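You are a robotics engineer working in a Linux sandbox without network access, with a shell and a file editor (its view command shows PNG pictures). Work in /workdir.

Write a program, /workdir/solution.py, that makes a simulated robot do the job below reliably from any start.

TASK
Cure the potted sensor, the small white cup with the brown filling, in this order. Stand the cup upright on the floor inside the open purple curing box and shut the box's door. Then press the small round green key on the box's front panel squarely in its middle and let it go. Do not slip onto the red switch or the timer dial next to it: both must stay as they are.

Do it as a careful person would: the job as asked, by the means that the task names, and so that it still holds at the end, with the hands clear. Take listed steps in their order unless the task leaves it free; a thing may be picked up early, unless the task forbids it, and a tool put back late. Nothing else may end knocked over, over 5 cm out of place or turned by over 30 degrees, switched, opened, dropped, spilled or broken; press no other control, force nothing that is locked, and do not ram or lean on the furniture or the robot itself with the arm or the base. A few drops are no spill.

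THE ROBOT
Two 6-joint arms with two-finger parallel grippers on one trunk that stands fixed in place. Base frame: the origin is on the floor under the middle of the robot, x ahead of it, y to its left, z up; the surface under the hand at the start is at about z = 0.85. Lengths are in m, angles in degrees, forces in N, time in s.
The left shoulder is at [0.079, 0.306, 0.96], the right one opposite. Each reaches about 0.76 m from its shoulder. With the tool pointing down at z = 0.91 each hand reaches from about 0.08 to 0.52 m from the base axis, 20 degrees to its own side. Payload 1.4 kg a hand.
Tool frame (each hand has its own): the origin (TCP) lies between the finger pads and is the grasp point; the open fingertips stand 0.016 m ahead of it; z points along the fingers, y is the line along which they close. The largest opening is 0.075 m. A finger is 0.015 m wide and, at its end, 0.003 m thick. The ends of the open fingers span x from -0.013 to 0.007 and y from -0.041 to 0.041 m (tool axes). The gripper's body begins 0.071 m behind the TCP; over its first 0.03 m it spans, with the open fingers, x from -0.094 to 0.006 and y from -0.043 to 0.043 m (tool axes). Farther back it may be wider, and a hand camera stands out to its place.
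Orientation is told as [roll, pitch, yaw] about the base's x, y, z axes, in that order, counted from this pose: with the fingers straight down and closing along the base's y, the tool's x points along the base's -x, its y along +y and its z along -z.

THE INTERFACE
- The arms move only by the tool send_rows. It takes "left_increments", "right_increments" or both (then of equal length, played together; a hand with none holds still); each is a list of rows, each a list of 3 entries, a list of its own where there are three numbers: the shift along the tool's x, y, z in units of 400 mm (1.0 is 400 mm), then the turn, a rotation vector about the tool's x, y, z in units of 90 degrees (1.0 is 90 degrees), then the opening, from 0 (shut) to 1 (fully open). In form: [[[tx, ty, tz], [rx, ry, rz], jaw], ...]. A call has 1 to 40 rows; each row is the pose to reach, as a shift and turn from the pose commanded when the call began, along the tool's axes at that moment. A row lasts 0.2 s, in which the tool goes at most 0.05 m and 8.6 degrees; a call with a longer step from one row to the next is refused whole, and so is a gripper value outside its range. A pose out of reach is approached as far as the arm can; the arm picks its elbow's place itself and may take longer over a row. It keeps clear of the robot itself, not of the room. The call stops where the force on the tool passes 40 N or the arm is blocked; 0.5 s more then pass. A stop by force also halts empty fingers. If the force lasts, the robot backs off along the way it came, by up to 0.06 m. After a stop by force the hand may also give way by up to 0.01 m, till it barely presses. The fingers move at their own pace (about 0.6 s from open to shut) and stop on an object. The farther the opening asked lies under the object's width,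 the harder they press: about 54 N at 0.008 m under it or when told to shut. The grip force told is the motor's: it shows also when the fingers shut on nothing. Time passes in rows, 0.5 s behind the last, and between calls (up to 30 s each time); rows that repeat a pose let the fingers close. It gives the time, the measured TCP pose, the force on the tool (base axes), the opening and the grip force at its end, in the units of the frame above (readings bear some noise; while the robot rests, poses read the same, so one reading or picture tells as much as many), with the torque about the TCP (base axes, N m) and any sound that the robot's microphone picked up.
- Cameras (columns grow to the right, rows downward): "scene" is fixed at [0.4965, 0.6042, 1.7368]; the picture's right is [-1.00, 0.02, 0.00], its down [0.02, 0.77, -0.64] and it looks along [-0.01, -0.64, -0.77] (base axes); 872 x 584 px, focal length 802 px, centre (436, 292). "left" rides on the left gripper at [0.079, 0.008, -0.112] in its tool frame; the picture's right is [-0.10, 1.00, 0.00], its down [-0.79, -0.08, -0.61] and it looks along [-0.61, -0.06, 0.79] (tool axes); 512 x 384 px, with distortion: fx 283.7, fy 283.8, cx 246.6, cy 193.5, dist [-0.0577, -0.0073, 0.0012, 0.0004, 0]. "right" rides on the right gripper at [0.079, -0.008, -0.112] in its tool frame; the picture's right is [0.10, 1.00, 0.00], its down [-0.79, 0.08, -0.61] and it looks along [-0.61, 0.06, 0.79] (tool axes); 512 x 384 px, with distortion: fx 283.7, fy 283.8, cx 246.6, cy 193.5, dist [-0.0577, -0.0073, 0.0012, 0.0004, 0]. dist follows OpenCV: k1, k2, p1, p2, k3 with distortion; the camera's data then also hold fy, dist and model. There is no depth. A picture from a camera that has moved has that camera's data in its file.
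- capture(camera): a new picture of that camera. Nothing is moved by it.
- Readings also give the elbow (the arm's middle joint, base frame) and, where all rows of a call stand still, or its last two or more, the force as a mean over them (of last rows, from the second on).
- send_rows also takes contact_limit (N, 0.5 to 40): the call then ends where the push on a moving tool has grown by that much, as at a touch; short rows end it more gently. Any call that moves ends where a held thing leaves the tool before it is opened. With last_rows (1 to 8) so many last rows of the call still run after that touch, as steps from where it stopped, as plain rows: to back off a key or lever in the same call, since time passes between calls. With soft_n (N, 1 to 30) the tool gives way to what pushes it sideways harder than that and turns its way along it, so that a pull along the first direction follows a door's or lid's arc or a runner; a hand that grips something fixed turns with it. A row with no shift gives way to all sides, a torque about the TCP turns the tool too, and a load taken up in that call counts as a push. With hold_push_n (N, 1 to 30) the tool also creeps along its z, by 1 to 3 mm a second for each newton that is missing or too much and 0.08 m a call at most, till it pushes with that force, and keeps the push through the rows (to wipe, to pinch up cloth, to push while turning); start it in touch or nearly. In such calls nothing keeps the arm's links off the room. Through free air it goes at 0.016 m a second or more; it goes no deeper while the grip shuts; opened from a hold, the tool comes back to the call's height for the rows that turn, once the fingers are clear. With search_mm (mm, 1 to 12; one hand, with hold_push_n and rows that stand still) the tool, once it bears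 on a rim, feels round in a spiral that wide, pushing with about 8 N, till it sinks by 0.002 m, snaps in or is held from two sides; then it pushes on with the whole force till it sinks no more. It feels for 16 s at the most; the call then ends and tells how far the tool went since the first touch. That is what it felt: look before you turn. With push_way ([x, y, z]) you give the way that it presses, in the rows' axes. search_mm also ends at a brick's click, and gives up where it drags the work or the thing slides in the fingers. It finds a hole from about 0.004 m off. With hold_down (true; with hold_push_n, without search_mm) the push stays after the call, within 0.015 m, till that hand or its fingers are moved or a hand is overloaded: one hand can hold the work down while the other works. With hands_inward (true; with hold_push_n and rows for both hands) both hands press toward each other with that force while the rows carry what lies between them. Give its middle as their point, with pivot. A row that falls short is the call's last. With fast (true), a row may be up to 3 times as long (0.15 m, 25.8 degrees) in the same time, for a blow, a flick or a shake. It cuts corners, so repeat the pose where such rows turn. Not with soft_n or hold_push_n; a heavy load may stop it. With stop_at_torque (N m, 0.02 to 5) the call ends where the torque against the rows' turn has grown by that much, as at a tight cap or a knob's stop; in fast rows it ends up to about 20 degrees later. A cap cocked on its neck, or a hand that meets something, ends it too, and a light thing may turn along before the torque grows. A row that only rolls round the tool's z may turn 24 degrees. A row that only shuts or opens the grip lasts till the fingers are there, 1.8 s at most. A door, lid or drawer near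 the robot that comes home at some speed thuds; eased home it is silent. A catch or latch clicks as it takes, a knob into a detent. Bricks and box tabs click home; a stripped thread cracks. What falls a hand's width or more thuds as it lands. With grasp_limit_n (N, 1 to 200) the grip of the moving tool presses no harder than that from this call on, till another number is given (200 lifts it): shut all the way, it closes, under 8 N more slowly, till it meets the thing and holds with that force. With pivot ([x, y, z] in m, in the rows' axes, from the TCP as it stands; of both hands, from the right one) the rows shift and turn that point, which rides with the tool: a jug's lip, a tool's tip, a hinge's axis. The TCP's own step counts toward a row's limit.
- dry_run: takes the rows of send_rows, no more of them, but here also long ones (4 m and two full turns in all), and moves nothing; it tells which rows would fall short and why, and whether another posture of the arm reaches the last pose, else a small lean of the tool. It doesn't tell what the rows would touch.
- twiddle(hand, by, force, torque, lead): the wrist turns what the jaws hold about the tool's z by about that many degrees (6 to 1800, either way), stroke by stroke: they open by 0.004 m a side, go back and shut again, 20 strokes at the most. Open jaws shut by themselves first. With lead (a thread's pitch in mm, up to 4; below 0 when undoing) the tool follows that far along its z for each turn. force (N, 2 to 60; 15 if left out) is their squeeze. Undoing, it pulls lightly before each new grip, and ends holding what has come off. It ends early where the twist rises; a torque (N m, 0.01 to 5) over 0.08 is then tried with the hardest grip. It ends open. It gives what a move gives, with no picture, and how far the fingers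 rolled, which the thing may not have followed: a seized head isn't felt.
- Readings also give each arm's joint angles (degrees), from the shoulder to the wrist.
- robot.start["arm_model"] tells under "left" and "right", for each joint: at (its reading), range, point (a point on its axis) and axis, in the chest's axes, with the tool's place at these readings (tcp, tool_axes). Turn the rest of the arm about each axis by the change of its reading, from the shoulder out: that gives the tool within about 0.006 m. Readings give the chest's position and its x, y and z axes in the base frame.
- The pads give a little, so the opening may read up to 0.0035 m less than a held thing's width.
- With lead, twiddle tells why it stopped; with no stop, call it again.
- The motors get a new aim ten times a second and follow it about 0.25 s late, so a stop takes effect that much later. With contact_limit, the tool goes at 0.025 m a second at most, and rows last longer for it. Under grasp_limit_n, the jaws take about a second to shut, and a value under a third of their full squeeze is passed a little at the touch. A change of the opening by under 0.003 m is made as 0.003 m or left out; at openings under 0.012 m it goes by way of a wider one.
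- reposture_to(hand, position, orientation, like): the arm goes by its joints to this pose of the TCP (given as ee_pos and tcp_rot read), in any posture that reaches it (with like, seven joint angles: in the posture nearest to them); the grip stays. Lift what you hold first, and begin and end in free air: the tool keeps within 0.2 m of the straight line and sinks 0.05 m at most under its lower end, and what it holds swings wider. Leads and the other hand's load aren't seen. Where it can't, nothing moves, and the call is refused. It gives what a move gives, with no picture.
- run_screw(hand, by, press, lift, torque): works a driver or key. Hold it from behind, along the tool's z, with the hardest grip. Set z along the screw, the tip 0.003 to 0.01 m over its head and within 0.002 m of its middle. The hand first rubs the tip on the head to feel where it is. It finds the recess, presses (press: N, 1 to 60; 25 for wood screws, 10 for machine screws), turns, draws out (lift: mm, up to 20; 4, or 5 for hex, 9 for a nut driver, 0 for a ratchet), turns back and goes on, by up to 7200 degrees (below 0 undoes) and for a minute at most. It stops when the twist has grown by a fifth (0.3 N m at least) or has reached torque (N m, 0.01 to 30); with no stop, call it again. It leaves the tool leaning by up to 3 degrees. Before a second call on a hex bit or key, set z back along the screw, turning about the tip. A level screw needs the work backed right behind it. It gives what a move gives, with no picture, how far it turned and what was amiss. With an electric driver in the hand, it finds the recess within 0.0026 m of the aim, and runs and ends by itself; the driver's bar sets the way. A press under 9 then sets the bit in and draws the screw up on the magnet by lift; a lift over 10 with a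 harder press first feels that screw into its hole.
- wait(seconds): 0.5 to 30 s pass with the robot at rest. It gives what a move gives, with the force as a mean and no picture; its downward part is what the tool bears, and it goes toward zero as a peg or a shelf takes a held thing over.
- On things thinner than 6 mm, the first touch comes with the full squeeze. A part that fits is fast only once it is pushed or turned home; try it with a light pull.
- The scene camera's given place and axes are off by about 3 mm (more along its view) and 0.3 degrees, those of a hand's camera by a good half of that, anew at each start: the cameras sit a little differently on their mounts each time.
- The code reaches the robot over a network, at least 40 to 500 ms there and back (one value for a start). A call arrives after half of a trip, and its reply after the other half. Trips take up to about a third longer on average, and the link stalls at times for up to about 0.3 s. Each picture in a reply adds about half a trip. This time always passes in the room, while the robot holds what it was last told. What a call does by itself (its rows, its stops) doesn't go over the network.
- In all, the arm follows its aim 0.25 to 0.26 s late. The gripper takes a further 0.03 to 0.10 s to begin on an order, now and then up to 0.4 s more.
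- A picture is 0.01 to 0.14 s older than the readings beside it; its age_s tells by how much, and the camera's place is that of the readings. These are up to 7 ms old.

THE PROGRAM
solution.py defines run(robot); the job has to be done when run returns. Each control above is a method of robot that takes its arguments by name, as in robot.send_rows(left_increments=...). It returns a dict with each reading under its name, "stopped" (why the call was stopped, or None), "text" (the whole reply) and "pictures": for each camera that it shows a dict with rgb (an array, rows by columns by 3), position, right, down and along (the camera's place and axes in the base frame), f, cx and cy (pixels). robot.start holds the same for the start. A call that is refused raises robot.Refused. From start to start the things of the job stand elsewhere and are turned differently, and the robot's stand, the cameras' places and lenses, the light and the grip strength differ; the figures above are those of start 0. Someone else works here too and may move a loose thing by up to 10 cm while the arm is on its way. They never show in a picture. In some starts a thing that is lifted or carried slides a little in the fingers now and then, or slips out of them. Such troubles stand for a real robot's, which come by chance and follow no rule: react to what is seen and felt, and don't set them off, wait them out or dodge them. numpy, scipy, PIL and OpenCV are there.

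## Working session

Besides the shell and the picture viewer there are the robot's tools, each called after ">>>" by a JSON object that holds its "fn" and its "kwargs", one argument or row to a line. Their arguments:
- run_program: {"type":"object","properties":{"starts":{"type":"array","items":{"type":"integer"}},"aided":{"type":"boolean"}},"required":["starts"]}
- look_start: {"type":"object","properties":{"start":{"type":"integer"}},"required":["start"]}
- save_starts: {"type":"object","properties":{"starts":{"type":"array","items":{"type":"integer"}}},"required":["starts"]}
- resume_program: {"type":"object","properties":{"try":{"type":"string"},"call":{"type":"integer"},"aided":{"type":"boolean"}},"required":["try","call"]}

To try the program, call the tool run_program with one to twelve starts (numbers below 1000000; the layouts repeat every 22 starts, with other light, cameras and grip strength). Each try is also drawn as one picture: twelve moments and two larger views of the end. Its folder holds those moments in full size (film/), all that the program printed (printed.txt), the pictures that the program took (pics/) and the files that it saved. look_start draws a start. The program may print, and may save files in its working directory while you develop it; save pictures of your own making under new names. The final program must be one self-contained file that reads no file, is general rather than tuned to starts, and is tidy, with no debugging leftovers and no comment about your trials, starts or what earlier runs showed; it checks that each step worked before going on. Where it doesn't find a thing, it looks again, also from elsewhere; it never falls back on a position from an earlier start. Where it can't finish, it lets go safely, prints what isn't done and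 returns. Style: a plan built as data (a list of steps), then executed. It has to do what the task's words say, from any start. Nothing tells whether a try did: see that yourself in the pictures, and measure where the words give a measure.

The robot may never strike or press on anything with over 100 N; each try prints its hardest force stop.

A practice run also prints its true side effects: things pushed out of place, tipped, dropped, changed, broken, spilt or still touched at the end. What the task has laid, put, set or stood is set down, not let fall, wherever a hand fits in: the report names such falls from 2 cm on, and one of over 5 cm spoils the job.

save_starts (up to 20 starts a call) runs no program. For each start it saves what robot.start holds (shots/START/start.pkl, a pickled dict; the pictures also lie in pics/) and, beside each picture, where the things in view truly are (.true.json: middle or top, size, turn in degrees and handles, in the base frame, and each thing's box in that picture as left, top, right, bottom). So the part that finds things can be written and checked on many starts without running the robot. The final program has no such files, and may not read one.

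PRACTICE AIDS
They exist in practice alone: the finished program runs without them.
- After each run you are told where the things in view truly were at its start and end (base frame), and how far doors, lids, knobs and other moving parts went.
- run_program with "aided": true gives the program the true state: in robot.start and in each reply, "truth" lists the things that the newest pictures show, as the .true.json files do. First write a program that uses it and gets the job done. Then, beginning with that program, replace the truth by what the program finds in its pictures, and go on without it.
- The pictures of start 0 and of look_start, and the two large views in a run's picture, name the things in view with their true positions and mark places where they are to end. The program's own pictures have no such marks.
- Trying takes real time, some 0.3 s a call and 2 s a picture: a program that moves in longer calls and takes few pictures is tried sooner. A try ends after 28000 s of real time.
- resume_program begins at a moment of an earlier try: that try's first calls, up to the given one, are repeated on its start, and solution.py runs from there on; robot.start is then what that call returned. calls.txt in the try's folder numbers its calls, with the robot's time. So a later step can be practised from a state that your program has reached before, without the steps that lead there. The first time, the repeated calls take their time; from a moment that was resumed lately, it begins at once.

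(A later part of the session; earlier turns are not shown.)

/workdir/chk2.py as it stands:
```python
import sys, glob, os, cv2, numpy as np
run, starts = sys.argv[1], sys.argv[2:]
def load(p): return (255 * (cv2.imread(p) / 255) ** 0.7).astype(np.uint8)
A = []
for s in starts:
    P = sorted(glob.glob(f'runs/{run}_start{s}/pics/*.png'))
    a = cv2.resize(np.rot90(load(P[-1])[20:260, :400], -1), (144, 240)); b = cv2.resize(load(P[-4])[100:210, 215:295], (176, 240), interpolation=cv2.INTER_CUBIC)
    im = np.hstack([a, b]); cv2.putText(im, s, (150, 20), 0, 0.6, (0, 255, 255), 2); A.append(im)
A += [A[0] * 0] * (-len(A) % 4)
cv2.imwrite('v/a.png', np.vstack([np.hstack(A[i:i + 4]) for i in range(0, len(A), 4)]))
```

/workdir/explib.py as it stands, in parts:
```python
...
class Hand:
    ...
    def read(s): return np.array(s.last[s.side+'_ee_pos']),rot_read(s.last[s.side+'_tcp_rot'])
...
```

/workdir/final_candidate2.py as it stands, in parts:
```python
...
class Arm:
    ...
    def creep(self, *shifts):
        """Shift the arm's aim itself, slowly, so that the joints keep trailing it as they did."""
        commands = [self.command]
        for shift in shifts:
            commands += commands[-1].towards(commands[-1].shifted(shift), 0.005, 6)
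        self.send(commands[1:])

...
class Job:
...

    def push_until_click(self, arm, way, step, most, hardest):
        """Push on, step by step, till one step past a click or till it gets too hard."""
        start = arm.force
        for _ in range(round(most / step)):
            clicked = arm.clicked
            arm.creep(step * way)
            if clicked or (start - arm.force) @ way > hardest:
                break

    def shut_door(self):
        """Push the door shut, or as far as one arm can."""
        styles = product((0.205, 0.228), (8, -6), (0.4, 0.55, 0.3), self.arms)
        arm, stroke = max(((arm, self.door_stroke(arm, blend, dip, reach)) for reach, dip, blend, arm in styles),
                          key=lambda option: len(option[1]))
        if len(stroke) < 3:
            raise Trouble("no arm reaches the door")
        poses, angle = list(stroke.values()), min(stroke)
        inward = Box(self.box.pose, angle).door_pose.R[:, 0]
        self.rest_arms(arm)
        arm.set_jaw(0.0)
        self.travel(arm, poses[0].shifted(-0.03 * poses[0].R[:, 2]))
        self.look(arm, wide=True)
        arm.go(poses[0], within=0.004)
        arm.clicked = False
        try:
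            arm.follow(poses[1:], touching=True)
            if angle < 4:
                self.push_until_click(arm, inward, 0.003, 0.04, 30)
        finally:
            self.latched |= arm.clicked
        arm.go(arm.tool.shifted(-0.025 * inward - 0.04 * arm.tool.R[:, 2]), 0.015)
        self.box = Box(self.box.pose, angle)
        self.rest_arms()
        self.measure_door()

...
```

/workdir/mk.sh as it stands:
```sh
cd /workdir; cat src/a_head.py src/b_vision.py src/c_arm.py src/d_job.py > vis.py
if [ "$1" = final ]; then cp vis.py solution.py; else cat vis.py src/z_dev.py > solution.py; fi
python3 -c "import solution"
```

```bash
cd /workdir && python3 - <<'EOF'
p='src/d_job.py'; s=open(p).read()
old=s[s.index('    def push_until_click('):s.index('    def shut_door(self):')]
new='''    def push_until_click(self, arm, way, step, most, hardest):
        """Push on, step by step, till it gets too hard or clicks; after a click, press it home."""
        start = arm.force
        for _ in range(round(most / step)):
            if arm.clicked or (start - arm.force) @ way > hardest:
                break
            arm.creep(step * way)
        if arm.clicked:
            arm.creep(0.004 * way)

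'''
open(p,'w').write(s.replace(old,new))
EOF
sh mk.sh final && diff final_candidate2.py solution.py
```

```text
1172c1172
<         """Push on, step by step, till one step past a click or till it gets too hard."""
---
>         """Push on, step by step, till it gets too hard or clicks; after a click, press it home."""
1175,1177c1175
<             clicked = arm.clicked
<             arm.creep(step * way)
<             if clicked or (start - arm.force) @ way > hardest:
---
>             if arm.clicked or (start - arm.force) @ way > hardest:
1178a1177,1179
>             arm.creep(step * way)
>         if arm.clicked:
>             arm.creep(0.004 * way)
```

>>> {"fn": "run_program", "kwargs": {
  "starts": [4400,4402,4403,4405,4407,4408,4409,4410,4412,4413,4415,4417]
}}

```text
start 4400: the program ran to its end; ended at 244 s after 102 calls; force stops 0; side effects: none; picture: runs/025_start4400/film.png
truly, at the start (base frame, m): potted sensor cup middle [0.587, -0.198, 0.873], turned 60.0 degrees; curing box door middle [0.504, 0.243, 0.976], turned to 90.0 degrees (shut 0.0, open 110.0); curing box start key middle [0.63, -0.077, 0.912], slid to -0.0 (shut 0.0, open 0.003); curing box power switch middle [0.628, -0.03, 0.912], turned to 7.0 degrees (shut -7.0, open 7.0); curing box timer dial middle [0.619, -0.055, 0.978], turned to 20.0 degrees (shut -70.0, open 70.0); loaded board middle [0.48, 0.37, 0.851], turned -90.0 degrees; lacquered board middle [0.47, -0.1, 0.856], turned -90.0 degrees; reflow oven start key middle [0.568, 0.53, 1.03], slid to -0.0 (shut 0.0, open 0.003); reflow oven profile dial middle [0.557, 0.61, 1.015], turned to -70.0 degrees (shut -70.0, open 70.0); reflow oven drawer middle [0.621, 0.66, 0.909], slid to 0.0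 (shut 0.0, open 0.23); vacuum chamber lid middle [0.718, -0.47, 0.97], turned to -0.0 degrees (shut 0.0, open 100.0); power boards drawer middle [0.638, -0.58, 0.665], slid to 0.0 (shut 0.0, open 0.425)
truly, at the end (base frame, m): curing box door middle [0.639, 0.122, 0.976], turned to 0.0 degrees (shut 0.0, open 110.0); curing box start key middle [0.63, -0.077, 0.912], slid to -0.0 (shut 0.0, open 0.003); curing box power switch middle [0.628, -0.03, 0.912], turned to 7.0 degrees (shut -7.0, open 7.0); curing box timer dial middle [0.619, -0.055, 0.978], turned to 20.0 degrees (shut -70.0, open 70.0); loaded board middle [0.48, 0.37, 0.851], turned -90.0 degrees; reflow oven start key middle [0.568, 0.53, 1.03], slid to -0.0 (shut 0.0, open 0.003); reflow oven profile dial middle [0.557, 0.61, 1.015], turned to -70.0 degrees (shut -70.0, open 70.0); vacuum chamber pump switch middle [0.586, -0.625, 0.91], turned to -7.0 degrees (shut -7.0, open 7.0)
truly, parts that move: curing box door turns from 0 (shut) to 110 (open) degrees: 90 at the start, 0 to 90 on the way, 0 at the end; curing box start key slides from 0 (shut) to 3 (open) mm: -0 at the start, -0 to 3 on the way, -0 at the end; curing box power switch turns from -7 (shut) to 7 (open) degrees: 7 at the start, 7 to 7 on the way, 7 at the end; curing box timer dial turns from -70 (shut) to 70 (open) degrees: 20 at the start, 20 to 20 on the way, 20 at the end; reflow oven start key slides from 0 (shut) to 3 (open) mm: -0 at the start, -0 to -0 on the way, -0 at the end; reflow oven profile dial turns from -70 (shut) to 70 (open) degrees: -70 at the start, -70 to -70 on the way, -70 at the end; reflow oven drawer slides from 0 (shut) to 230 (open) mm: 0 at the start, 0 to 0 on the way, 0 at the end; vacuum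 chamber lid turns from 0 (shut) to 100 (open) degrees: -0 at the start, -0 to -0 on the way, -0 at the end
The cup is in the shut box, the start key was pressed and the cure has run.

start 4402: the program ran to its end; ended at 207 s after 98 calls; force stops 0; side effects: none; picture: runs/025_start4402/film.png
truly, at the start (base frame, m): potted sensor cup middle [0.477, -0.367, 0.873], turned 116.0 degrees; curing box floor top [0.76, 0.018, 0.885], turned -90.0 degrees; curing box door middle [0.504, 0.143, 0.976], turned to 90.0 degrees (shut 0.0, open 110.0); curing box start key middle [0.63, -0.177, 0.912], slid to -0.0 (shut 0.0, open 0.003); curing box power switch middle [0.628, -0.13, 0.912], turned to 7.0 degrees (shut -7.0, open 7.0); curing box timer dial middle [0.619, -0.155, 0.978], turned to 20.0 degrees (shut -70.0, open 70.0); loaded board middle [0.48, 0.27, 0.851], turned -90.0 degrees; reflow oven start key middle [0.568, 0.43, 1.03], slid to -0.0 (shut 0.0, open 0.003); reflow oven profile dial middle [0.557, 0.51, 1.015], turned to -70.0 degrees (shut -70.0, open 70.0); vacuum chamber pump switch middle [0.586, -0.725, 0.91], turned to -7.0 degrees (shut -7.0, open 7.0); reflow oven drawer middle [0.621, 0.56, 0.909], slid to 0.0 (shut 0.0, open 0.23); lacquered board middle [0.47, -0.2, 0.856], turned -90.0 degrees; power boards drawer middle [0.638, -0.68, 0.665], slid to 0.0 (shut 0.0, open 0.425); vacuum chamber lid middle [0.718, -0.57, 0.97], turned to -0.0 degrees (shut 0.0, open 100.0)
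truly, at the end (base frame, m): curing box door middle [0.639, 0.022, 0.976], turned to 0.0 degrees (shut 0.0, open 110.0); curing box start key middle [0.63, -0.177, 0.912], slid to -0.0 (shut 0.0, open 0.003); curing box power switch middle [0.628, -0.13, 0.912], turned to 7.0 degrees (shut -7.0, open 7.0); curing box timer dial middle [0.619, -0.155, 0.978], turned to 20.0 degrees (shut -70.0, open 70.0); reflow oven profile dial middle [0.557, 0.51, 1.015], turned to -70.0 degrees (shut -70.0, open 70.0); reflow oven start key middle [0.568, 0.43, 1.03], slid to -0.0 (shut 0.0, open 0.003); loaded board middle [0.48, 0.27, 0.851], turned -90.0 degrees; lacquered board middle [0.47, -0.2, 0.856], turned -90.0 degrees; reflow oven drawer middle [0.621, 0.56, 0.909], slid to 0.0 (shut 0.0, open 0.23)
truly, parts that move: curing box door turns from 0 (shut) to 110 (open) degrees: 90 at the start, -0 to 90 on the way, 0 at the end; curing box start key slides from 0 (shut) to 3 (open) mm: -0 at the start, -0 to 3 on the way, -0 at the end; curing box power switch turns from -7 (shut) to 7 (open) degrees: 7 at the start, 7 to 7 on the way, 7 at the end; curing box timer dial turns from -70 (shut) to 70 (open) degrees: 20 at the start, 20 to 20 on the way, 20 at the end; reflow oven start key slides from 0 (shut) to 3 (open) mm: -0 at the start, -0 to -0 on the way, -0 at the end; reflow oven profile dial turns from -70 (shut) to 70 (open) degrees: -70 at the start, -70 to -70 on the way, -70 at the end; vacuum chamber pump switch turns from -7 (shut) to 7 (open) degrees: -7 at the start, -7 to -7 on the way, -7 at the end; reflow oven drawer slides from 0 (shut) to 230 (open) mm: 0 at the start, 0 to 0 on the way, 0 at the end
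The cup is in the shut box, the start key was pressed and the cure has run.

start 4403: the program ran to its end; ended at 223 s after 103 calls; force stops 0; side effects: none; picture: runs/025_start4403/film.png
truly, at the start (base frame, m): potted sensor cup middle [0.615, -0.335, 0.873], turned 120.0 degrees; curing box floor top [0.76, 0.018, 0.885], turned -90.0 degrees; curing box door middle [0.504, 0.143, 0.976], turned to 90.0 degrees (shut 0.0, open 110.0); curing box start key middle [0.63, -0.177, 0.912], slid to -0.0 (shut 0.0, open 0.003); curing box power switch middle [0.628, -0.13, 0.912], turned to 7.0 degrees (shut -7.0, open 7.0); curing box timer dial middle [0.619, -0.155, 0.978], turned to 20.0 degrees (shut -70.0, open 70.0); loaded board middle [0.48, 0.27, 0.851], turned -90.0 degrees; lacquered board middle [0.47, -0.2, 0.856], turned -90.0 degrees; reflow oven start key middle [0.568, 0.43, 1.03], slid to -0.0 (shut 0.0, open 0.003); reflow oven drawer middle [0.621, 0.56, 0.909], slid to 0.0 (shut 0.0, open 0.23); vacuum chamber lid middle [0.718, -0.57, 0.97], turned to -0.0 degrees (shut 0.0, open 100.0)
truly, at the end (base frame, m): curing box door middle [0.639, 0.022, 0.976], turned to 0.0 degrees (shut 0.0, open 110.0); curing box start key middle [0.63, -0.177, 0.912], slid to -0.0 (shut 0.0, open 0.003); curing box power switch middle [0.628, -0.13, 0.912], turned to 7.0 degrees (shut -7.0, open 7.0); curing box timer dial middle [0.619, -0.155, 0.978], turned to 20.0 degrees (shut -70.0, open 70.0); reflow oven start key middle [0.568, 0.43, 1.03], slid to -0.0 (shut 0.0, open 0.003); loaded board middle [0.48, 0.27, 0.851], turned -90.0 degrees; lacquered board middle [0.47, -0.2, 0.856], turned -90.0 degrees; reflow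 oven drawer middle [0.621, 0.56, 0.909], slid to 0.0 (shut 0.0, open 0.23)
truly, parts that move: curing box door turns from 0 (shut) to 110 (open) degrees: 90 at the start, 0 to 90 on the way, 0 at the end; curing box start key slides from 0 (shut) to 3 (open) mm: -0 at the start, -0 to 3 on the way, -0 at the end; curing box power switch turns from -7 (shut) to 7 (open) degrees: 7 at the start, 7 to 7 on the way, 7 at the end; curing box timer dial turns from -70 (shut) to 70 (open) degrees: 20 at the start, 20 to 20 on the way, 20 at the end; reflow oven start key slides from 0 (shut) to 3 (open) mm: -0 at the start, -0 to -0 on the way, -0 at the end; reflow oven drawer slides from 0 (shut) to 230 (open) mm: 0 at the start, 0 to 0 on the way, 0 at the end; vacuum chamber lid turns from 0 (shut) to 100 (open) degrees: -0 at the start, -0 to -0 on the way, -0 at the end; vacuum chamber pump switch turns from -7 (shut) to 7 (open) degrees: -7 at the start, -7 to -7 on the way, -7 at the end
Trouble: the cup is not in front of the hand
The cup is in the shut box, the start key was pressed and the cure has run.

start 4405: the program ran to its end; ended at 199 s after 96 calls; force stops 0; side effects: none; picture: runs/025_start4405/film.png
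truly, at the start (base frame, m): potted sensor cup middle [0.5, -0.3, 0.873], turned -70.0 degrees; curing box door middle [0.454, 0.193, 0.976], turned to 90.0 degrees (shut 0.0, open 110.0); curing box start key middle [0.58, -0.127, 0.912], slid to -0.0 (shut 0.0, open 0.003); curing box power switch middle [0.578, -0.08, 0.912], turned to 7.0 degrees (shut -7.0, open 7.0); curing box timer dial middle [0.569, -0.105, 0.978], turned to 20.0 degrees (shut -70.0, open 70.0); loaded board middle [0.43, 0.32, 0.851], turned -90.0 degrees; vacuum chamber pump switch middle [0.536, -0.675, 0.91], turned to -7.0 degrees (shut -7.0, open 7.0); reflow oven profile dial middle [0.507, 0.56, 1.015], turned to -70.0 degrees (shut -70.0, open 70.0); reflow oven drawer middle [0.571, 0.61, 0.909], slid to 0.0 (shut 0.0, open 0.23); power boards drawer middle [0.588, -0.63, 0.665], slid to 0.0 (shut 0.0, open 0.425); vacuum chamber lid middle [0.668, -0.52, 0.97], turned to -0.0 degrees (shut 0.0, open 100.0); vacuum chamber middle [0.661, -0.615, 0.944], turned -90.0 degrees; lacquered board middle [0.42, -0.15, 0.856], turned -90.0 degrees; reflow oven middle [0.7, 0.61, 0.99], turned -90.0 degrees
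truly, at the end (base frame, m): curing box door middle [0.589, 0.072, 0.976], turned to 0.0 degrees (shut 0.0, open 110.0); curing box start key middle [0.58, -0.127, 0.912], slid to -0.0 (shut 0.0, open 0.003); curing box power switch middle [0.578, -0.08, 0.912], turned to 7.0 degrees (shut -7.0, open 7.0); curing box timer dial middle [0.569, -0.105, 0.978], turned to 20.0 degrees (shut -70.0, open 70.0); loaded board middle [0.43, 0.32, 0.851], turned -90.0 degrees; reflow oven profile dial middle [0.507, 0.56, 1.015], turned to -70.0 degrees (shut -70.0, open 70.0); vacuum chamber pump switch middle [0.536, -0.675, 0.91], turned to -7.0 degrees (shut -7.0, open 7.0); lacquered board middle [0.42, -0.15, 0.856], turned -90.0 degrees; reflow oven drawer middle [0.571, 0.61, 0.909], slid to 0.0 (shut 0.0, open 0.23)
truly, parts that move: curing box door turns from 0 (shut) to 110 (open) degrees: 90 at the start, 0 to 90 on the way, 0 at the end; curing box start key slides from 0 (shut) to 3 (open) mm: -0 at the start, -0 to 3 on the way, -0 at the end; curing box power switch turns from -7 (shut) to 7 (open) degrees: 7 at the start, 7 to 7 on the way, 7 at the end; curing box timer dial turns from -70 (shut) to 70 (open) degrees: 20 at the start, 20 to 20 on the way, 20 at the end; vacuum chamber pump switch turns from -7 (shut) to 7 (open) degrees: -7 at the start, -7 to -7 on the way, -7 at the end; reflow oven profile dial turns from -70 (shut) to 70 (open) degrees: -70 at the start, -70 to -70 on the way, -70 at the end; reflow oven drawer slides from 0 (shut) to 230 (open) mm: 0 at the start, 0 to 0 on the way, 0 at the end; power boards drawer slides from 0 (shut) to 425 (open) mm: 0 at the start, 0 to 0 on the way, 0 at the end
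The cup is in the shut box, the start key was pressed and the cure has run.

start 4407: the program ran to its end; ended at 219 s after 103 calls; force stops 0; side effects: none; picture: runs/025_start4407/film.png
truly, at the start (base frame, m): potted sensor cup middle [0.465, -0.334, 0.873], turned 134.0 degrees; curing box door middle [0.504, 0.143, 0.976], turned to 90.0 degrees (shut 0.0, open 110.0); curing box start key middle [0.63, -0.177, 0.912], slid to -0.0 (shut 0.0, open 0.003); curing box power switch middle [0.628, -0.13, 0.912], turned to 7.0 degrees (shut -7.0, open 7.0); curing box timer dial middle [0.619, -0.155, 0.978], turned to 20.0 degrees (shut -70.0, open 70.0); loaded board middle [0.48, 0.27, 0.851], turned -90.0 degrees; vacuum chamber pump switch middle [0.586, -0.725, 0.91], turned to -7.0 degrees (shut -7.0, open 7.0); reflow oven drawer middle [0.621, 0.56, 0.909], slid to 0.0 (shut 0.0, open 0.23); lacquered board middle [0.47, -0.2, 0.856], turned -90.0 degrees; power boards drawer middle [0.638, -0.68, 0.665], slid to 0.0 (shut 0.0, open 0.425); vacuum chamber lid middle [0.718, -0.57, 0.97], turned to -0.0 degrees (shut 0.0, open 100.0)
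truly, at the end (base frame, m): curing box door middle [0.639, 0.022, 0.976], turned to 0.0 degrees (shut 0.0, open 110.0); curing box start key middle [0.63, -0.177, 0.912], slid to -0.0 (shut 0.0, open 0.003); curing box power switch middle [0.628, -0.13, 0.912], turned to 7.0 degrees (shut -7.0, open 7.0); curing box timer dial middle [0.619, -0.155, 0.978], turned to 20.0 degrees (shut -70.0, open 70.0); loaded board middle [0.48, 0.27, 0.851], turned -90.0 degrees; lacquered board middle [0.47, -0.2, 0.856], turned -90.0 degrees
truly, parts that move: curing box door turns from 0 (shut) to 110 (open) degrees: 90 at the start, -0 to 90 on the way, 0 at the end; curing box start key slides from 0 (shut) to 3 (open) mm: -0 at the start, -0 to 3 on the way, -0 at the end; curing box power switch turns from -7 (shut) to 7 (open) degrees: 7 at the start, 7 to 7 on the way, 7 at the end; curing box timer dial turns from -70 (shut) to 70 (open) degrees: 20 at the start, 20 to 20 on the way, 20 at the end; vacuum chamber pump switch turns from -7 (shut) to 7 (open) degrees: -7 at the start, -7 to -7 on the way, -7 at the end; reflow oven drawer slides from 0 (shut) to 230 (open) mm: 0 at the start, 0 to 0 on the way, 0 at the end; power boards drawer slides from 0 (shut) to 425 (open) mm: 0 at the start, 0 to 0 on the way, 0 at the end; vacuum chamber lid turns from 0 (shut) to 100 (open) degrees: -0 at the start, -0 to -0 on the way, -0 at the end
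The cup is in the shut box, the start key was pressed and the cure has run.

start 4408: the program ran to its end; ended at 208 s after 103 calls; force stops 0; side effects: none; picture: runs/025_start4408/film.png
truly, at the start (base frame, m): potted sensor cup middle [0.623, -0.345, 0.873], turned -121.0 degrees; curing box door middle [0.504, 0.143, 0.976], turned to 90.0 degrees (shut 0.0, open 110.0); curing box start key middle [0.63, -0.177, 0.912], slid to -0.0 (shut 0.0, open 0.003); curing box power switch middle [0.628, -0.13, 0.912], turned to 7.0 degrees (shut -7.0, open 7.0); curing box timer dial middle [0.619, -0.155, 0.978], turned to 20.0 degrees (shut -70.0, open 70.0); loaded board middle [0.48, 0.27, 0.851], turned -90.0 degrees; lacquered board middle [0.47, -0.2, 0.856], turned -90.0 degrees; reflow oven profile dial middle [0.557, 0.51, 1.015], turned to -70.0 degrees (shut -70.0, open 70.0); reflow oven drawer middle [0.621, 0.56, 0.909], slid to 0.0 (shut 0.0, open 0.23); vacuum chamber lid middle [0.718, -0.57, 0.97], turned to -0.0 degrees (shut 0.0, open 100.0)
truly, at the end (base frame, m): curing box door middle [0.639, 0.022, 0.976], turned to 0.0 degrees (shut 0.0, open 110.0); curing box start key middle [0.63, -0.177, 0.912], slid to -0.0 (shut 0.0, open 0.003); curing box power switch middle [0.628, -0.13, 0.912], turned to 7.0 degrees (shut -7.0, open 7.0); curing box timer dial middle [0.619, -0.155, 0.978], turned to 20.0 degrees (shut -70.0, open 70.0); reflow oven profile dial middle [0.557, 0.51, 1.015], turned to -70.0 degrees (shut -70.0, open 70.0); loaded board middle [0.48, 0.27, 0.851], turned -90.0 degrees; lacquered board middle [0.47, -0.2, 0.856], turned -90.0 degrees
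truly, parts that move: curing box door turns from 0 (shut) to 110 (open) degrees: 90 at the start, 0 to 90 on the way, 0 at the end; curing box start key slides from 0 (shut) to 3 (open) mm: -0 at the start, -0 to 3 on the way, -0 at the end; curing box power switch turns from -7 (shut) to 7 (open) degrees: 7 at the start, 7 to 7 on the way, 7 at the end; curing box timer dial turns from -70 (shut) to 70 (open) degrees: 20 at the start, 20 to 20 on the way, 20 at the end; reflow oven profile dial turns from -70 (shut) to 70 (open) degrees: -70 at the start, -70 to -70 on the way, -70 at the end; reflow oven drawer slides from 0 (shut) to 230 (open) mm: 0 at the start, 0 to 0 on the way, 0 at the end; vacuum chamber lid turns from 0 (shut) to 100 (open) degrees: -0 at the start, -0 to -0 on the way, -0 at the end; reflow oven start key slides from 0 (shut) to 3 (open) mm: -0 at the start, -0 to -0 on the way, -0 at the end
The cup is in the shut box, the start key was pressed and the cure has run.

start 4409: the program ran to its end; ended at 225 s after 104 calls; force stops 0; side effects: none; picture: runs/025_start4409/film.png
truly, at the start (base frame, m): potted sensor cup middle [0.446, -0.565, 0.873], turned -154.0 degrees; curing box floor top [0.762, -0.454, 0.885], turned -135.0 degrees; curing box door middle [0.669, -0.185, 0.976], turned to 90.0 degrees (shut 0.0, open 110.0); curing box start key middle [0.532, -0.5, 0.912], slid to -0.0 (shut 0.0, open 0.003); curing box power switch middle [0.564, -0.465, 0.912], turned to 7.0 degrees (shut -7.0, open 7.0); curing box timer dial middle [0.54, -0.476, 0.978], turned to 20.0 degrees (shut -70.0, open 70.0); vacuum chamber lid middle [0.317, -0.84, 0.97], turned to -0.0 degrees (shut 0.0, open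 100.0); lacquered board middle [0.403, -0.403, 0.856], turned -135.0 degrees; power boards drawer middle [0.182, -0.861, 0.665], slid to 0.0 (shut 0.0, open 0.425); vacuum chamber middle [0.245, -0.902, 0.944], turned -135.0 degrees; vacuum chamber vent valve middle [0.106, -0.955, 1.046], turned to 0.0 degrees (shut 0.0, open 90.0); scrap drawer middle [0.182, -0.861, 0.5], slid to 0.0 (shut 0.0, open 0.425)
truly, at the end (base frame, m): curing box door middle [0.68, -0.366, 0.976], turned to 0.0 degrees (shut 0.0, open 110.0); curing box start key middle [0.532, -0.5, 0.912], slid to -0.0 (shut 0.0, open 0.003); curing box power switch middle [0.564, -0.465, 0.912], turned to 7.0 degrees (shut -7.0, open 7.0); curing box timer dial middle [0.54, -0.476, 0.978], turned to 20.0 degrees (shut -70.0, open 70.0); lacquered board middle [0.403, -0.403, 0.856], turned -135.0 degrees; vacuum chamber lid middle [0.317, -0.84, 0.97], turned to -0.0 degrees (shut 0.0, open 100.0); vacuum chamber pump switch middle [0.114, -0.856, 0.91], turned to -7.0 degrees (shut -7.0, open 7.0)
truly, parts that move: curing box door turns from 0 (shut) to 110 (open) degrees: 90 at the start, 0 to 90 on the way, 0 at the end; curing box start key slides from 0 (shut) to 3 (open) mm: -0 at the start, -0 to 3 on the way, -0 at the end; curing box power switch turns from -7 (shut) to 7 (open) degrees: 7 at the start, 7 to 7 on the way, 7 at the end; curing box timer dial turns from -70 (shut) to 70 (open) degrees: 20 at the start, 20 to 20 on the way, 20 at the end; vacuum chamber lid turns from 0 (shut) to 100 (open) degrees: -0 at the start, -0 to -0 on the way, -0 at the end; power boards drawer slides from 0 (shut) to 425 (open) mm: 0 at the start, 0 to 0 on the way, 0 at the end; vacuum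 chamber vent valve turns from 0 (shut) to 90 (open) degrees: 0 at the start, 0 to 0 on the way, 0 at the end; scrap drawer slides from 0 (shut) to 425 (open) mm: 0 at the start, 0 to 0 on the way, 0 at the end
The cup is in the shut box, the start key was pressed and the cure has run.

start 4410: the program ran to its end; ended at 241 s after 96 calls; force stops 0; side effects: none; picture: runs/025_start4410/film.png
truly, at the start (base frame, m): potted sensor cup middle [0.462, -0.449, 0.873], turned -67.0 degrees; curing box floor top [0.76, 0.018, 0.885], turned -90.0 degrees; curing box door middle [0.504, 0.143, 0.976], turned to 90.0 degrees (shut 0.0, open 110.0); curing box start key middle [0.63, -0.177, 0.912], slid to -0.0 (shut 0.0, open 0.003); curing box power switch middle [0.628, -0.13, 0.912], turned to 7.0 degrees (shut -7.0, open 7.0); curing box timer dial middle [0.619, -0.155, 0.978], turned to 20.0 degrees (shut -70.0, open 70.0); loaded board middle [0.48, 0.27, 0.851], turned -90.0 degrees; reflow oven start key middle [0.568, 0.43, 1.03], slid to -0.0 (shut 0.0, open 0.003); reflow oven profile dial middle [0.557, 0.51, 1.015], turned to -70.0 degrees (shut -70.0, open 70.0); vacuum chamber pump switch middle [0.586, -0.725, 0.91], turned to -7.0 degrees (shut -7.0, open 7.0); reflow oven drawer middle [0.621, 0.56, 0.909], slid to 0.0 (shut 0.0, open 0.23); lacquered board middle [0.47, -0.2, 0.856], turned -90.0 degrees; power boards drawer middle [0.638, -0.68, 0.665], slid to 0.0 (shut 0.0, open 0.425); vacuum chamber lid middle [0.718, -0.57, 0.97], turned to -0.0 degrees (shut 0.0, open 100.0)
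truly, at the end (base frame, m): curing box door middle [0.639, 0.022, 0.976], turned to 0.0 degrees (shut 0.0, open 110.0); curing box start key middle [0.63, -0.177, 0.912], slid to -0.0 (shut 0.0, open 0.003); curing box power switch middle [0.628, -0.13, 0.912], turned to 7.0 degrees (shut -7.0, open 7.0); curing box timer dial middle [0.619, -0.155, 0.978], turned to 20.0 degrees (shut -70.0, open 70.0); reflow oven profile dial middle [0.557, 0.51, 1.015], turned to -70.0 degrees (shut -70.0, open 70.0); reflow oven start key middle [0.568, 0.43, 1.03], slid to -0.0 (shut 0.0, open 0.003); loaded board middle [0.48, 0.27, 0.851], turned -90.0 degrees; lacquered board middle [0.47, -0.2, 0.856], turned -90.0 degrees; reflow oven drawer middle [0.621, 0.56, 0.909], slid to 0.0 (shut 0.0, open 0.23); reflow oven power switch middle [0.566, 0.725, 1.03], turned to -7.0 degrees (shut -7.0, open 7.0)
truly, parts that move: curing box door turns from 0 (shut) to 110 (open) degrees: 90 at the start, 0 to 90 on the way, 0 at the end; curing box start key slides from 0 (shut) to 3 (open) mm: -0 at the start, -0 to 3 on the way, -0 at the end; curing box power switch turns from -7 (shut) to 7 (open) degrees: 7 at the start, 7 to 7 on the way, 7 at the end; curing box timer dial turns from -70 (shut) to 70 (open) degrees: 20 at the start, 20 to 20 on the way, 20 at the end; reflow oven start key slides from 0 (shut) to 3 (open) mm: -0 at the start, -0 to -0 on the way, -0 at the end; reflow oven profile dial turns from -70 (shut) to 70 (open) degrees: -70 at the start, -70 to -70 on the way, -70 at the end; vacuum chamber pump switch turns from -7 (shut) to 7 (open) degrees: -7 at the start, -7 to -7 on the way, -7 at the end; reflow oven drawer slides from 0 (shut) to 230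 (open) mm: 0 at the start, 0 to 0 on the way, 0 at the end
The cup is in the shut box, the start key was pressed and the cure has run.

start 4412: the program ran to its end; ended at 211 s after 94 calls; force stops 0; side effects: none; picture: runs/025_start4412/film.png
truly, at the start (base frame, m): potted sensor cup middle [0.573, -0.296, 0.873], turned -27.0 degrees; curing box door middle [0.504, 0.143, 0.976], turned to 90.0 degrees (shut 0.0, open 110.0); curing box start key middle [0.63, -0.177, 0.912], slid to -0.0 (shut 0.0, open 0.003); curing box power switch middle [0.628, -0.13, 0.912], turned to 7.0 degrees (shut -7.0, open 7.0); curing box timer dial middle [0.619, -0.155, 0.978], turned to 20.0 degrees (shut -70.0, open 70.0); loaded board middle [0.48, 0.27, 0.851], turned -90.0 degrees; lacquered board middle [0.47, -0.2, 0.856], turned -90.0 degrees; reflow oven start key middle [0.568, 0.43, 1.03], slid to -0.0 (shut 0.0, open 0.003); reflow oven profile dial middle [0.557, 0.51, 1.015], turned to -70.0 degrees (shut -70.0, open 70.0); reflow oven drawer middle [0.621, 0.56, 0.909], slid to 0.0 (shut 0.0, open 0.23); vacuum chamber lid middle [0.718, -0.57, 0.97], turned to -0.0 degrees (shut 0.0, open 100.0)
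truly, at the end (base frame, m): curing box door middle [0.639, 0.022, 0.976], turned to 0.0 degrees (shut 0.0, open 110.0); curing box start key middle [0.63, -0.177, 0.912], slid to -0.0 (shut 0.0, open 0.003); curing box power switch middle [0.628, -0.13, 0.912], turned to 7.0 degrees (shut -7.0, open 7.0); curing box timer dial middle [0.619, -0.155, 0.978], turned to 20.0 degrees (shut -70.0, open 70.0); reflow oven profile dial middle [0.557, 0.51, 1.015], turned to -70.0 degrees (shut -70.0, open 70.0); reflow oven start key middle [0.568, 0.43, 1.03], slid to -0.0 (shut 0.0, open 0.003); loaded board middle [0.48, 0.27, 0.851], turned -90.0 degrees; lacquered board middle [0.47, -0.2, 0.856], turned -90.0 degrees; reflow oven drawer middle [0.621, 0.56, 0.909], slid to 0.0 (shut 0.0, open 0.23)
truly, parts that move: curing box door turns from 0 (shut) to 110 (open) degrees: 90 at the start, 0 to 90 on the way, 0 at the end; curing box start key slides from 0 (shut) to 3 (open) mm: -0 at the start, -0 to 3 on the way, -0 at the end; curing box power switch turns from -7 (shut) to 7 (open) degrees: 7 at the start, 7 to 7 on the way, 7 at the end; curing box timer dial turns from -70 (shut) to 70 (open) degrees: 20 at the start, 20 to 20 on the way, 20 at the end; reflow oven start key slides from 0 (shut) to 3 (open) mm: -0 at the start, -0 to -0 on the way, -0 at the end; reflow oven profile dial turns from -70 (shut) to 70 (open) degrees: -70 at the start, -70 to -70 on the way, -70 at the end; reflow oven drawer slides from 0 (shut) to 230 (open) mm: 0 at the start, 0 to 0 on the way, 0 at the end; vacuum chamber lid turns from 0 (shut) to 100 (open) degrees: -0 at the start, -0 to -0 on the way, -0 at the end
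The cup is in the shut box, the start key was pressed and the cure has run.

start 4413: the program ran to its end; ended at 239 s after 107 calls; force stops 0; side effects: none; picture: runs/025_start4413/film.png
truly, at the start (base frame, m): potted sensor cup middle [0.565, -0.27, 0.873], turned -45.0 degrees; curing box floor top [0.76, 0.018, 0.885], turned -90.0 degrees; curing box door middle [0.504, 0.143, 0.976], turned to 90.0 degrees (shut 0.0, open 110.0); curing box power switch middle [0.628, -0.13, 0.912], turned to 7.0 degrees (shut -7.0, open 7.0); curing box timer dial middle [0.619, -0.155, 0.978], turned to 20.0 degrees (shut -70.0, open 70.0); loaded board middle [0.48, 0.27, 0.851], turned -90.0 degrees; lacquered board middle [0.47, -0.2, 0.856], turned -90.0 degrees; reflow oven profile dial middle [0.557, 0.51, 1.015], turned to -70.0 degrees (shut -70.0, open 70.0); reflow oven drawer middle [0.621, 0.56, 0.909], slid to 0.0 (shut 0.0, open 0.23); vacuum chamber lid middle [0.718, -0.57, 0.97], turned to -0.0 degrees (shut 0.0, open 100.0)
truly, at the end (base frame, m): curing box door middle [0.639, 0.022, 0.976], turned to 0.0 degrees (shut 0.0, open 110.0); curing box power switch middle [0.628, -0.13, 0.912], turned to 7.0 degrees (shut -7.0, open 7.0); curing box timer dial middle [0.619, -0.155, 0.978], turned to 20.0 degrees (shut -70.0, open 70.0); reflow oven profile dial middle [0.557, 0.51, 1.015], turned to -70.0 degrees (shut -70.0, open 70.0); loaded board middle [0.48, 0.27, 0.851], turned -90.0 degrees; lacquered board middle [0.47, -0.2, 0.856], turned -90.0 degrees; reflow oven drawer middle [0.621, 0.56, 0.909], slid to 0.0 (shut 0.0, open 0.23)
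truly, parts that move: curing box door turns from 0 (shut) to 110 (open) degrees: 90 at the start, -0 to 90 on the way, 0 at the end; curing box power switch turns from -7 (shut) to 7 (open) degrees: 7 at the start, 7 to 7 on the way, 7 at the end; curing box timer dial turns from -70 (shut) to 70 (open) degrees: 20 at the start, 20 to 20 on the way, 20 at the end; reflow oven profile dial turns from -70 (shut) to 70 (open) degrees: -70 at the start, -70 to -70 on the way, -70 at the end; reflow oven drawer slides from 0 (shut) to 230 (open) mm: 0 at the start, 0 to 0 on the way, 0 at the end; vacuum chamber lid turns from 0 (shut) to 100 (open) degrees: -0 at the start, -0 to -0 on the way, -0 at the end; reflow oven start key slides from 0 (shut) to 3 (open) mm: -0 at the start, -0 to -0 on the way, -0 at the end; curing box start key slides from 0 (shut) to 3 (open) mm: -0 at the start, -0 to 3 on the way, -0 at the end
Trouble: the cup is not in front of the hand
The cup is in the shut box, the start key was pressed and the cure has run.

start 4415: the program ran to its end; ended at 229 s after 104 calls; force stops 0; side effects: none; picture: runs/025_start4415/film.png
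truly, at the start (base frame, m): potted sensor cup middle [0.517, -0.27, 0.873], turned 174.0 degrees; curing box door middle [0.504, 0.243, 0.976], turned to 90.0 degrees (shut 0.0, open 110.0); curing box start key middle [0.63, -0.077, 0.912], slid to -0.0 (shut 0.0, open 0.003); curing box power switch middle [0.628, -0.03, 0.912], turned to 7.0 degrees (shut -7.0, open 7.0); curing box timer dial middle [0.619, -0.055, 0.978], turned to 20.0 degrees (shut -70.0, open 70.0); loaded board middle [0.48, 0.37, 0.851], turned -90.0 degrees; vacuum chamber pump switch middle [0.586, -0.625, 0.91], turned to -7.0 degrees (shut -7.0, open 7.0); reflow oven start key middle [0.568, 0.53, 1.03], slid to -0.0 (shut 0.0, open 0.003); reflow oven profile dial middle [0.557, 0.61, 1.015], turned to -70.0 degrees (shut -70.0, open 70.0); reflow oven drawer middle [0.621, 0.66, 0.909], slid to 0.0 (shut 0.0, open 0.23); power boards drawer middle [0.638, -0.58, 0.665], slid to 0.0 (shut 0.0, open 0.425); vacuum chamber lid middle [0.718, -0.47, 0.97], turned to -0.0 degrees (shut 0.0, open 100.0); vacuum chamber vent valve middle [0.65, -0.7, 1.046], turned to 0.0 degrees (shut 0.0, open 90.0); vacuum chamber middle [0.711, -0.565, 0.944], turned -90.0 degrees; lacquered board middle [0.47, -0.1, 0.856], turned -90.0 degrees
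truly, at the end (base frame, m): curing box door middle [0.639, 0.122, 0.976], turned to 0.0 degrees (shut 0.0, open 110.0); curing box start key middle [0.63, -0.077, 0.912], slid to -0.0 (shut 0.0, open 0.003); curing box power switch middle [0.628, -0.03, 0.912], turned to 7.0 degrees (shut -7.0, open 7.0); curing box timer dial middle [0.619, -0.055, 0.978], turned to 20.0 degrees (shut -70.0, open 70.0); loaded board middle [0.48, 0.37, 0.851], turned -90.0 degrees; reflow oven start key middle [0.568, 0.53, 1.03], slid to -0.0 (shut 0.0, open 0.003); reflow oven profile dial middle [0.557, 0.61, 1.015], turned to -70.0 degrees (shut -70.0, open 70.0); vacuum chamber pump switch middle [0.586, -0.625, 0.91], turned to -7.0 degrees (shut -7.0, open 7.0)
truly, parts that move: curing box door turns from 0 (shut) to 110 (open) degrees: 90 at the start, -0 to 90 on the way, 0 at the end; curing box start key slides from 0 (shut) to 3 (open) mm: -0 at the start, -0 to 3 on the way, -0 at the end; curing box power switch turns from -7 (shut) to 7 (open) degrees: 7 at the start, 7 to 7 on the way, 7 at the end; curing box timer dial turns from -70 (shut) to 70 (open) degrees: 20 at the start, 20 to 20 on the way, 20 at the end; vacuum chamber pump switch turns from -7 (shut) to 7 (open) degrees: -7 at the start, -7 to -7 on the way, -7 at the end; reflow oven start key slides from 0 (shut) to 3 (open) mm: -0 at the start, -0 to -0 on the way, -0 at the end; reflow oven profile dial turns from -70 (shut) to 70 (open) degrees: -70 at the start, -70 to -70 on the way, -70 at the end; reflow oven drawer slides from 0 (shut) to 230 (open) mm: 0 at the start, 0 to 0 on the way, 0 at the end
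The cup is in the shut box, the start key was pressed and the cure has run.

start 4417: the program ran to its end; ended at 235 s after 108 calls; force stops 0; side effects: none; picture: runs/025_start4417/film.png
truly, at the start (base frame, m): potted sensor cup middle [0.44, -0.453, 0.873], turned 118.0 degrees; curing box floor top [0.76, 0.018, 0.885], turned -90.0 degrees; curing box door middle [0.504, 0.143, 0.976], turned to 90.0 degrees (shut 0.0, open 110.0); curing box start key middle [0.63, -0.177, 0.912], slid to -0.0 (shut 0.0, open 0.003); curing box power switch middle [0.628, -0.13, 0.912], turned to 7.0 degrees (shut -7.0, open 7.0); curing box timer dial middle [0.619, -0.155, 0.978], turned to 20.0 degrees (shut -70.0, open 70.0); loaded board middle [0.48, 0.27, 0.851], turned -90.0 degrees; reflow oven start key middle [0.568, 0.43, 1.03], slid to -0.0 (shut 0.0, open 0.003); reflow oven profile dial middle [0.557, 0.51, 1.015], turned to -70.0 degrees (shut -70.0, open 70.0); vacuum chamber pump switch middle [0.586, -0.725, 0.91], turned to -7.0 degrees (shut -7.0, open 7.0); reflow oven drawer middle [0.621, 0.56, 0.909], slid to 0.0 (shut 0.0, open 0.23); lacquered board middle [0.47, -0.2, 0.856], turned -90.0 degrees; power boards drawer middle [0.638, -0.68, 0.665], slid to 0.0 (shut 0.0, open 0.425); vacuum chamber lid middle [0.718, -0.57, 0.97], turned to -0.0 degrees (shut 0.0, open 100.0)
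truly, at the end (base frame, m): curing box door middle [0.639, 0.022, 0.976], turned to 0.0 degrees (shut 0.0, open 110.0); curing box start key middle [0.63, -0.177, 0.912], slid to -0.0 (shut 0.0, open 0.003); curing box power switch middle [0.628, -0.13, 0.912], turned to 7.0 degrees (shut -7.0, open 7.0); curing box timer dial middle [0.619, -0.155, 0.978], turned to 20.0 degrees (shut -70.0, open 70.0); reflow oven profile dial middle [0.557, 0.51, 1.015], turned to -70.0 degrees (shut -70.0, open 70.0); reflow oven start key middle [0.568, 0.43, 1.03], slid to -0.0 (shut 0.0, open 0.003); loaded board middle [0.48, 0.27, 0.851], turned -90.0 degrees; lacquered board middle [0.47, -0.2, 0.856], turned -90.0 degrees; reflow oven drawer middle [0.621, 0.56, 0.909], slid to 0.0 (shut 0.0, open 0.23)
truly, parts that move: curing box door turns from 0 (shut) to 110 (open) degrees: 90 at the start, 0 to 90 on the way, 0 at the end; curing box start key slides from 0 (shut) to 3 (open) mm: -0 at the start, -0 to 3 on the way, -0 at the end; curing box power switch turns from -7 (shut) to 7 (open) degrees: 7 at the start, 7 to 7 on the way, 7 at the end; curing box timer dial turns from -70 (shut) to 70 (open) degrees: 20 at the start, 20 to 20 on the way, 20 at the end; reflow oven start key slides from 0 (shut) to 3 (open) mm: -0 at the start, -0 to -0 on the way, -0 at the end; reflow oven profile dial turns from -70 (shut) to 70 (open) degrees: -70 at the start, -70 to -70 on the way, -70 at the end; vacuum chamber pump switch turns from -7 (shut) to 7 (open) degrees: -7 at the start, -7 to -7 on the way, -7 at the end; reflow oven drawer slides from 0 (shut) to 230 (open) mm: 0 at the start, 0 to 0 on the way, 0 at the end
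Trouble: the cup is not in front of the hand
The cup is in the shut box, the start key was pressed and the cure has run.
```

```bash
cd /workdir && cp solution.py final_candidate3.py && S="4400 4402 4403 4405 4407 4408 4409 4410 4412 4413 4415 4417"; python3 chk2.py 025 $S && cp v/a.png v/c3.png && python3 - $S <<'EOF'
import sys, glob, os, json, cv2, numpy as np
def load(p): return (255 * (cv2.imread(p) / 255) ** 0.7).astype(np.uint8)
A = []
for s in sys.argv[1:]:
    P = sorted(glob.glob(f'runs/025_start{s}/pics/*.png'))
    H = [p for p in P if 'scene' not in p]
    door = next(i for i, p in enumerate(H) if i > 8 and json.load(open(p[:-4] + '.json'))['position'][2] > 0.97 and json.load(open(p[:-4] + '.json'))['along'][2] > 0.4)
    im = np.ascontiguousarray(cv2.resize(load(H[door - 1])[::-1, ::-1], (320, 240))); cv2.putText(im, s, (5, 20), 0, 0.6, (0, 255, 255), 2); A.append(im)
cv2.imwrite('v/c1.png', np.vstack([np.hstack(A[i:i + 4]) for i in range(0, 12, 4)]))
rows = []
for s in (4403, 4413, 4417):
    P = sorted(glob.glob(f'runs/025_start{s}/pics/*.png'))
    sc = [i for i, p in enumerate(P) if 'scene' in p]
    k = sc[4]; print(s, [os.path.basename(P[i]) for i in sc])
    ims = [load(P[sc[3]]), load(P[k - 2])[::-1, ::-1], load(P[k - 1])[::-1, ::-1], load(P[k]), load(P[k + 1])[::-1, ::-1], load(P[k + 2])[::-1, ::-1]]
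    row = np.hstack([cv2.resize(i, (213, 160)) for i in ims]); cv2.putText(row, str(s), (5, 20), 0, 0.6, (0, 255, 255), 2); rows.append(row)
cv2.imwrite('v/c4.png', np.vstack(rows))
EOF
```

```text
4403 ['000_scene.png', '011_scene.png', '017_scene.png', '018_scene.png', '029_scene.png', '101_scene.png']
4413 ['000_scene.png', '011_scene.png', '018_scene.png', '019_scene.png', '030_scene.png', '109_scene.png']
4417 ['000_scene.png', '011_scene.png', '018_scene.png', '019_scene.png', '031_scene.png', '109_scene.png']
```

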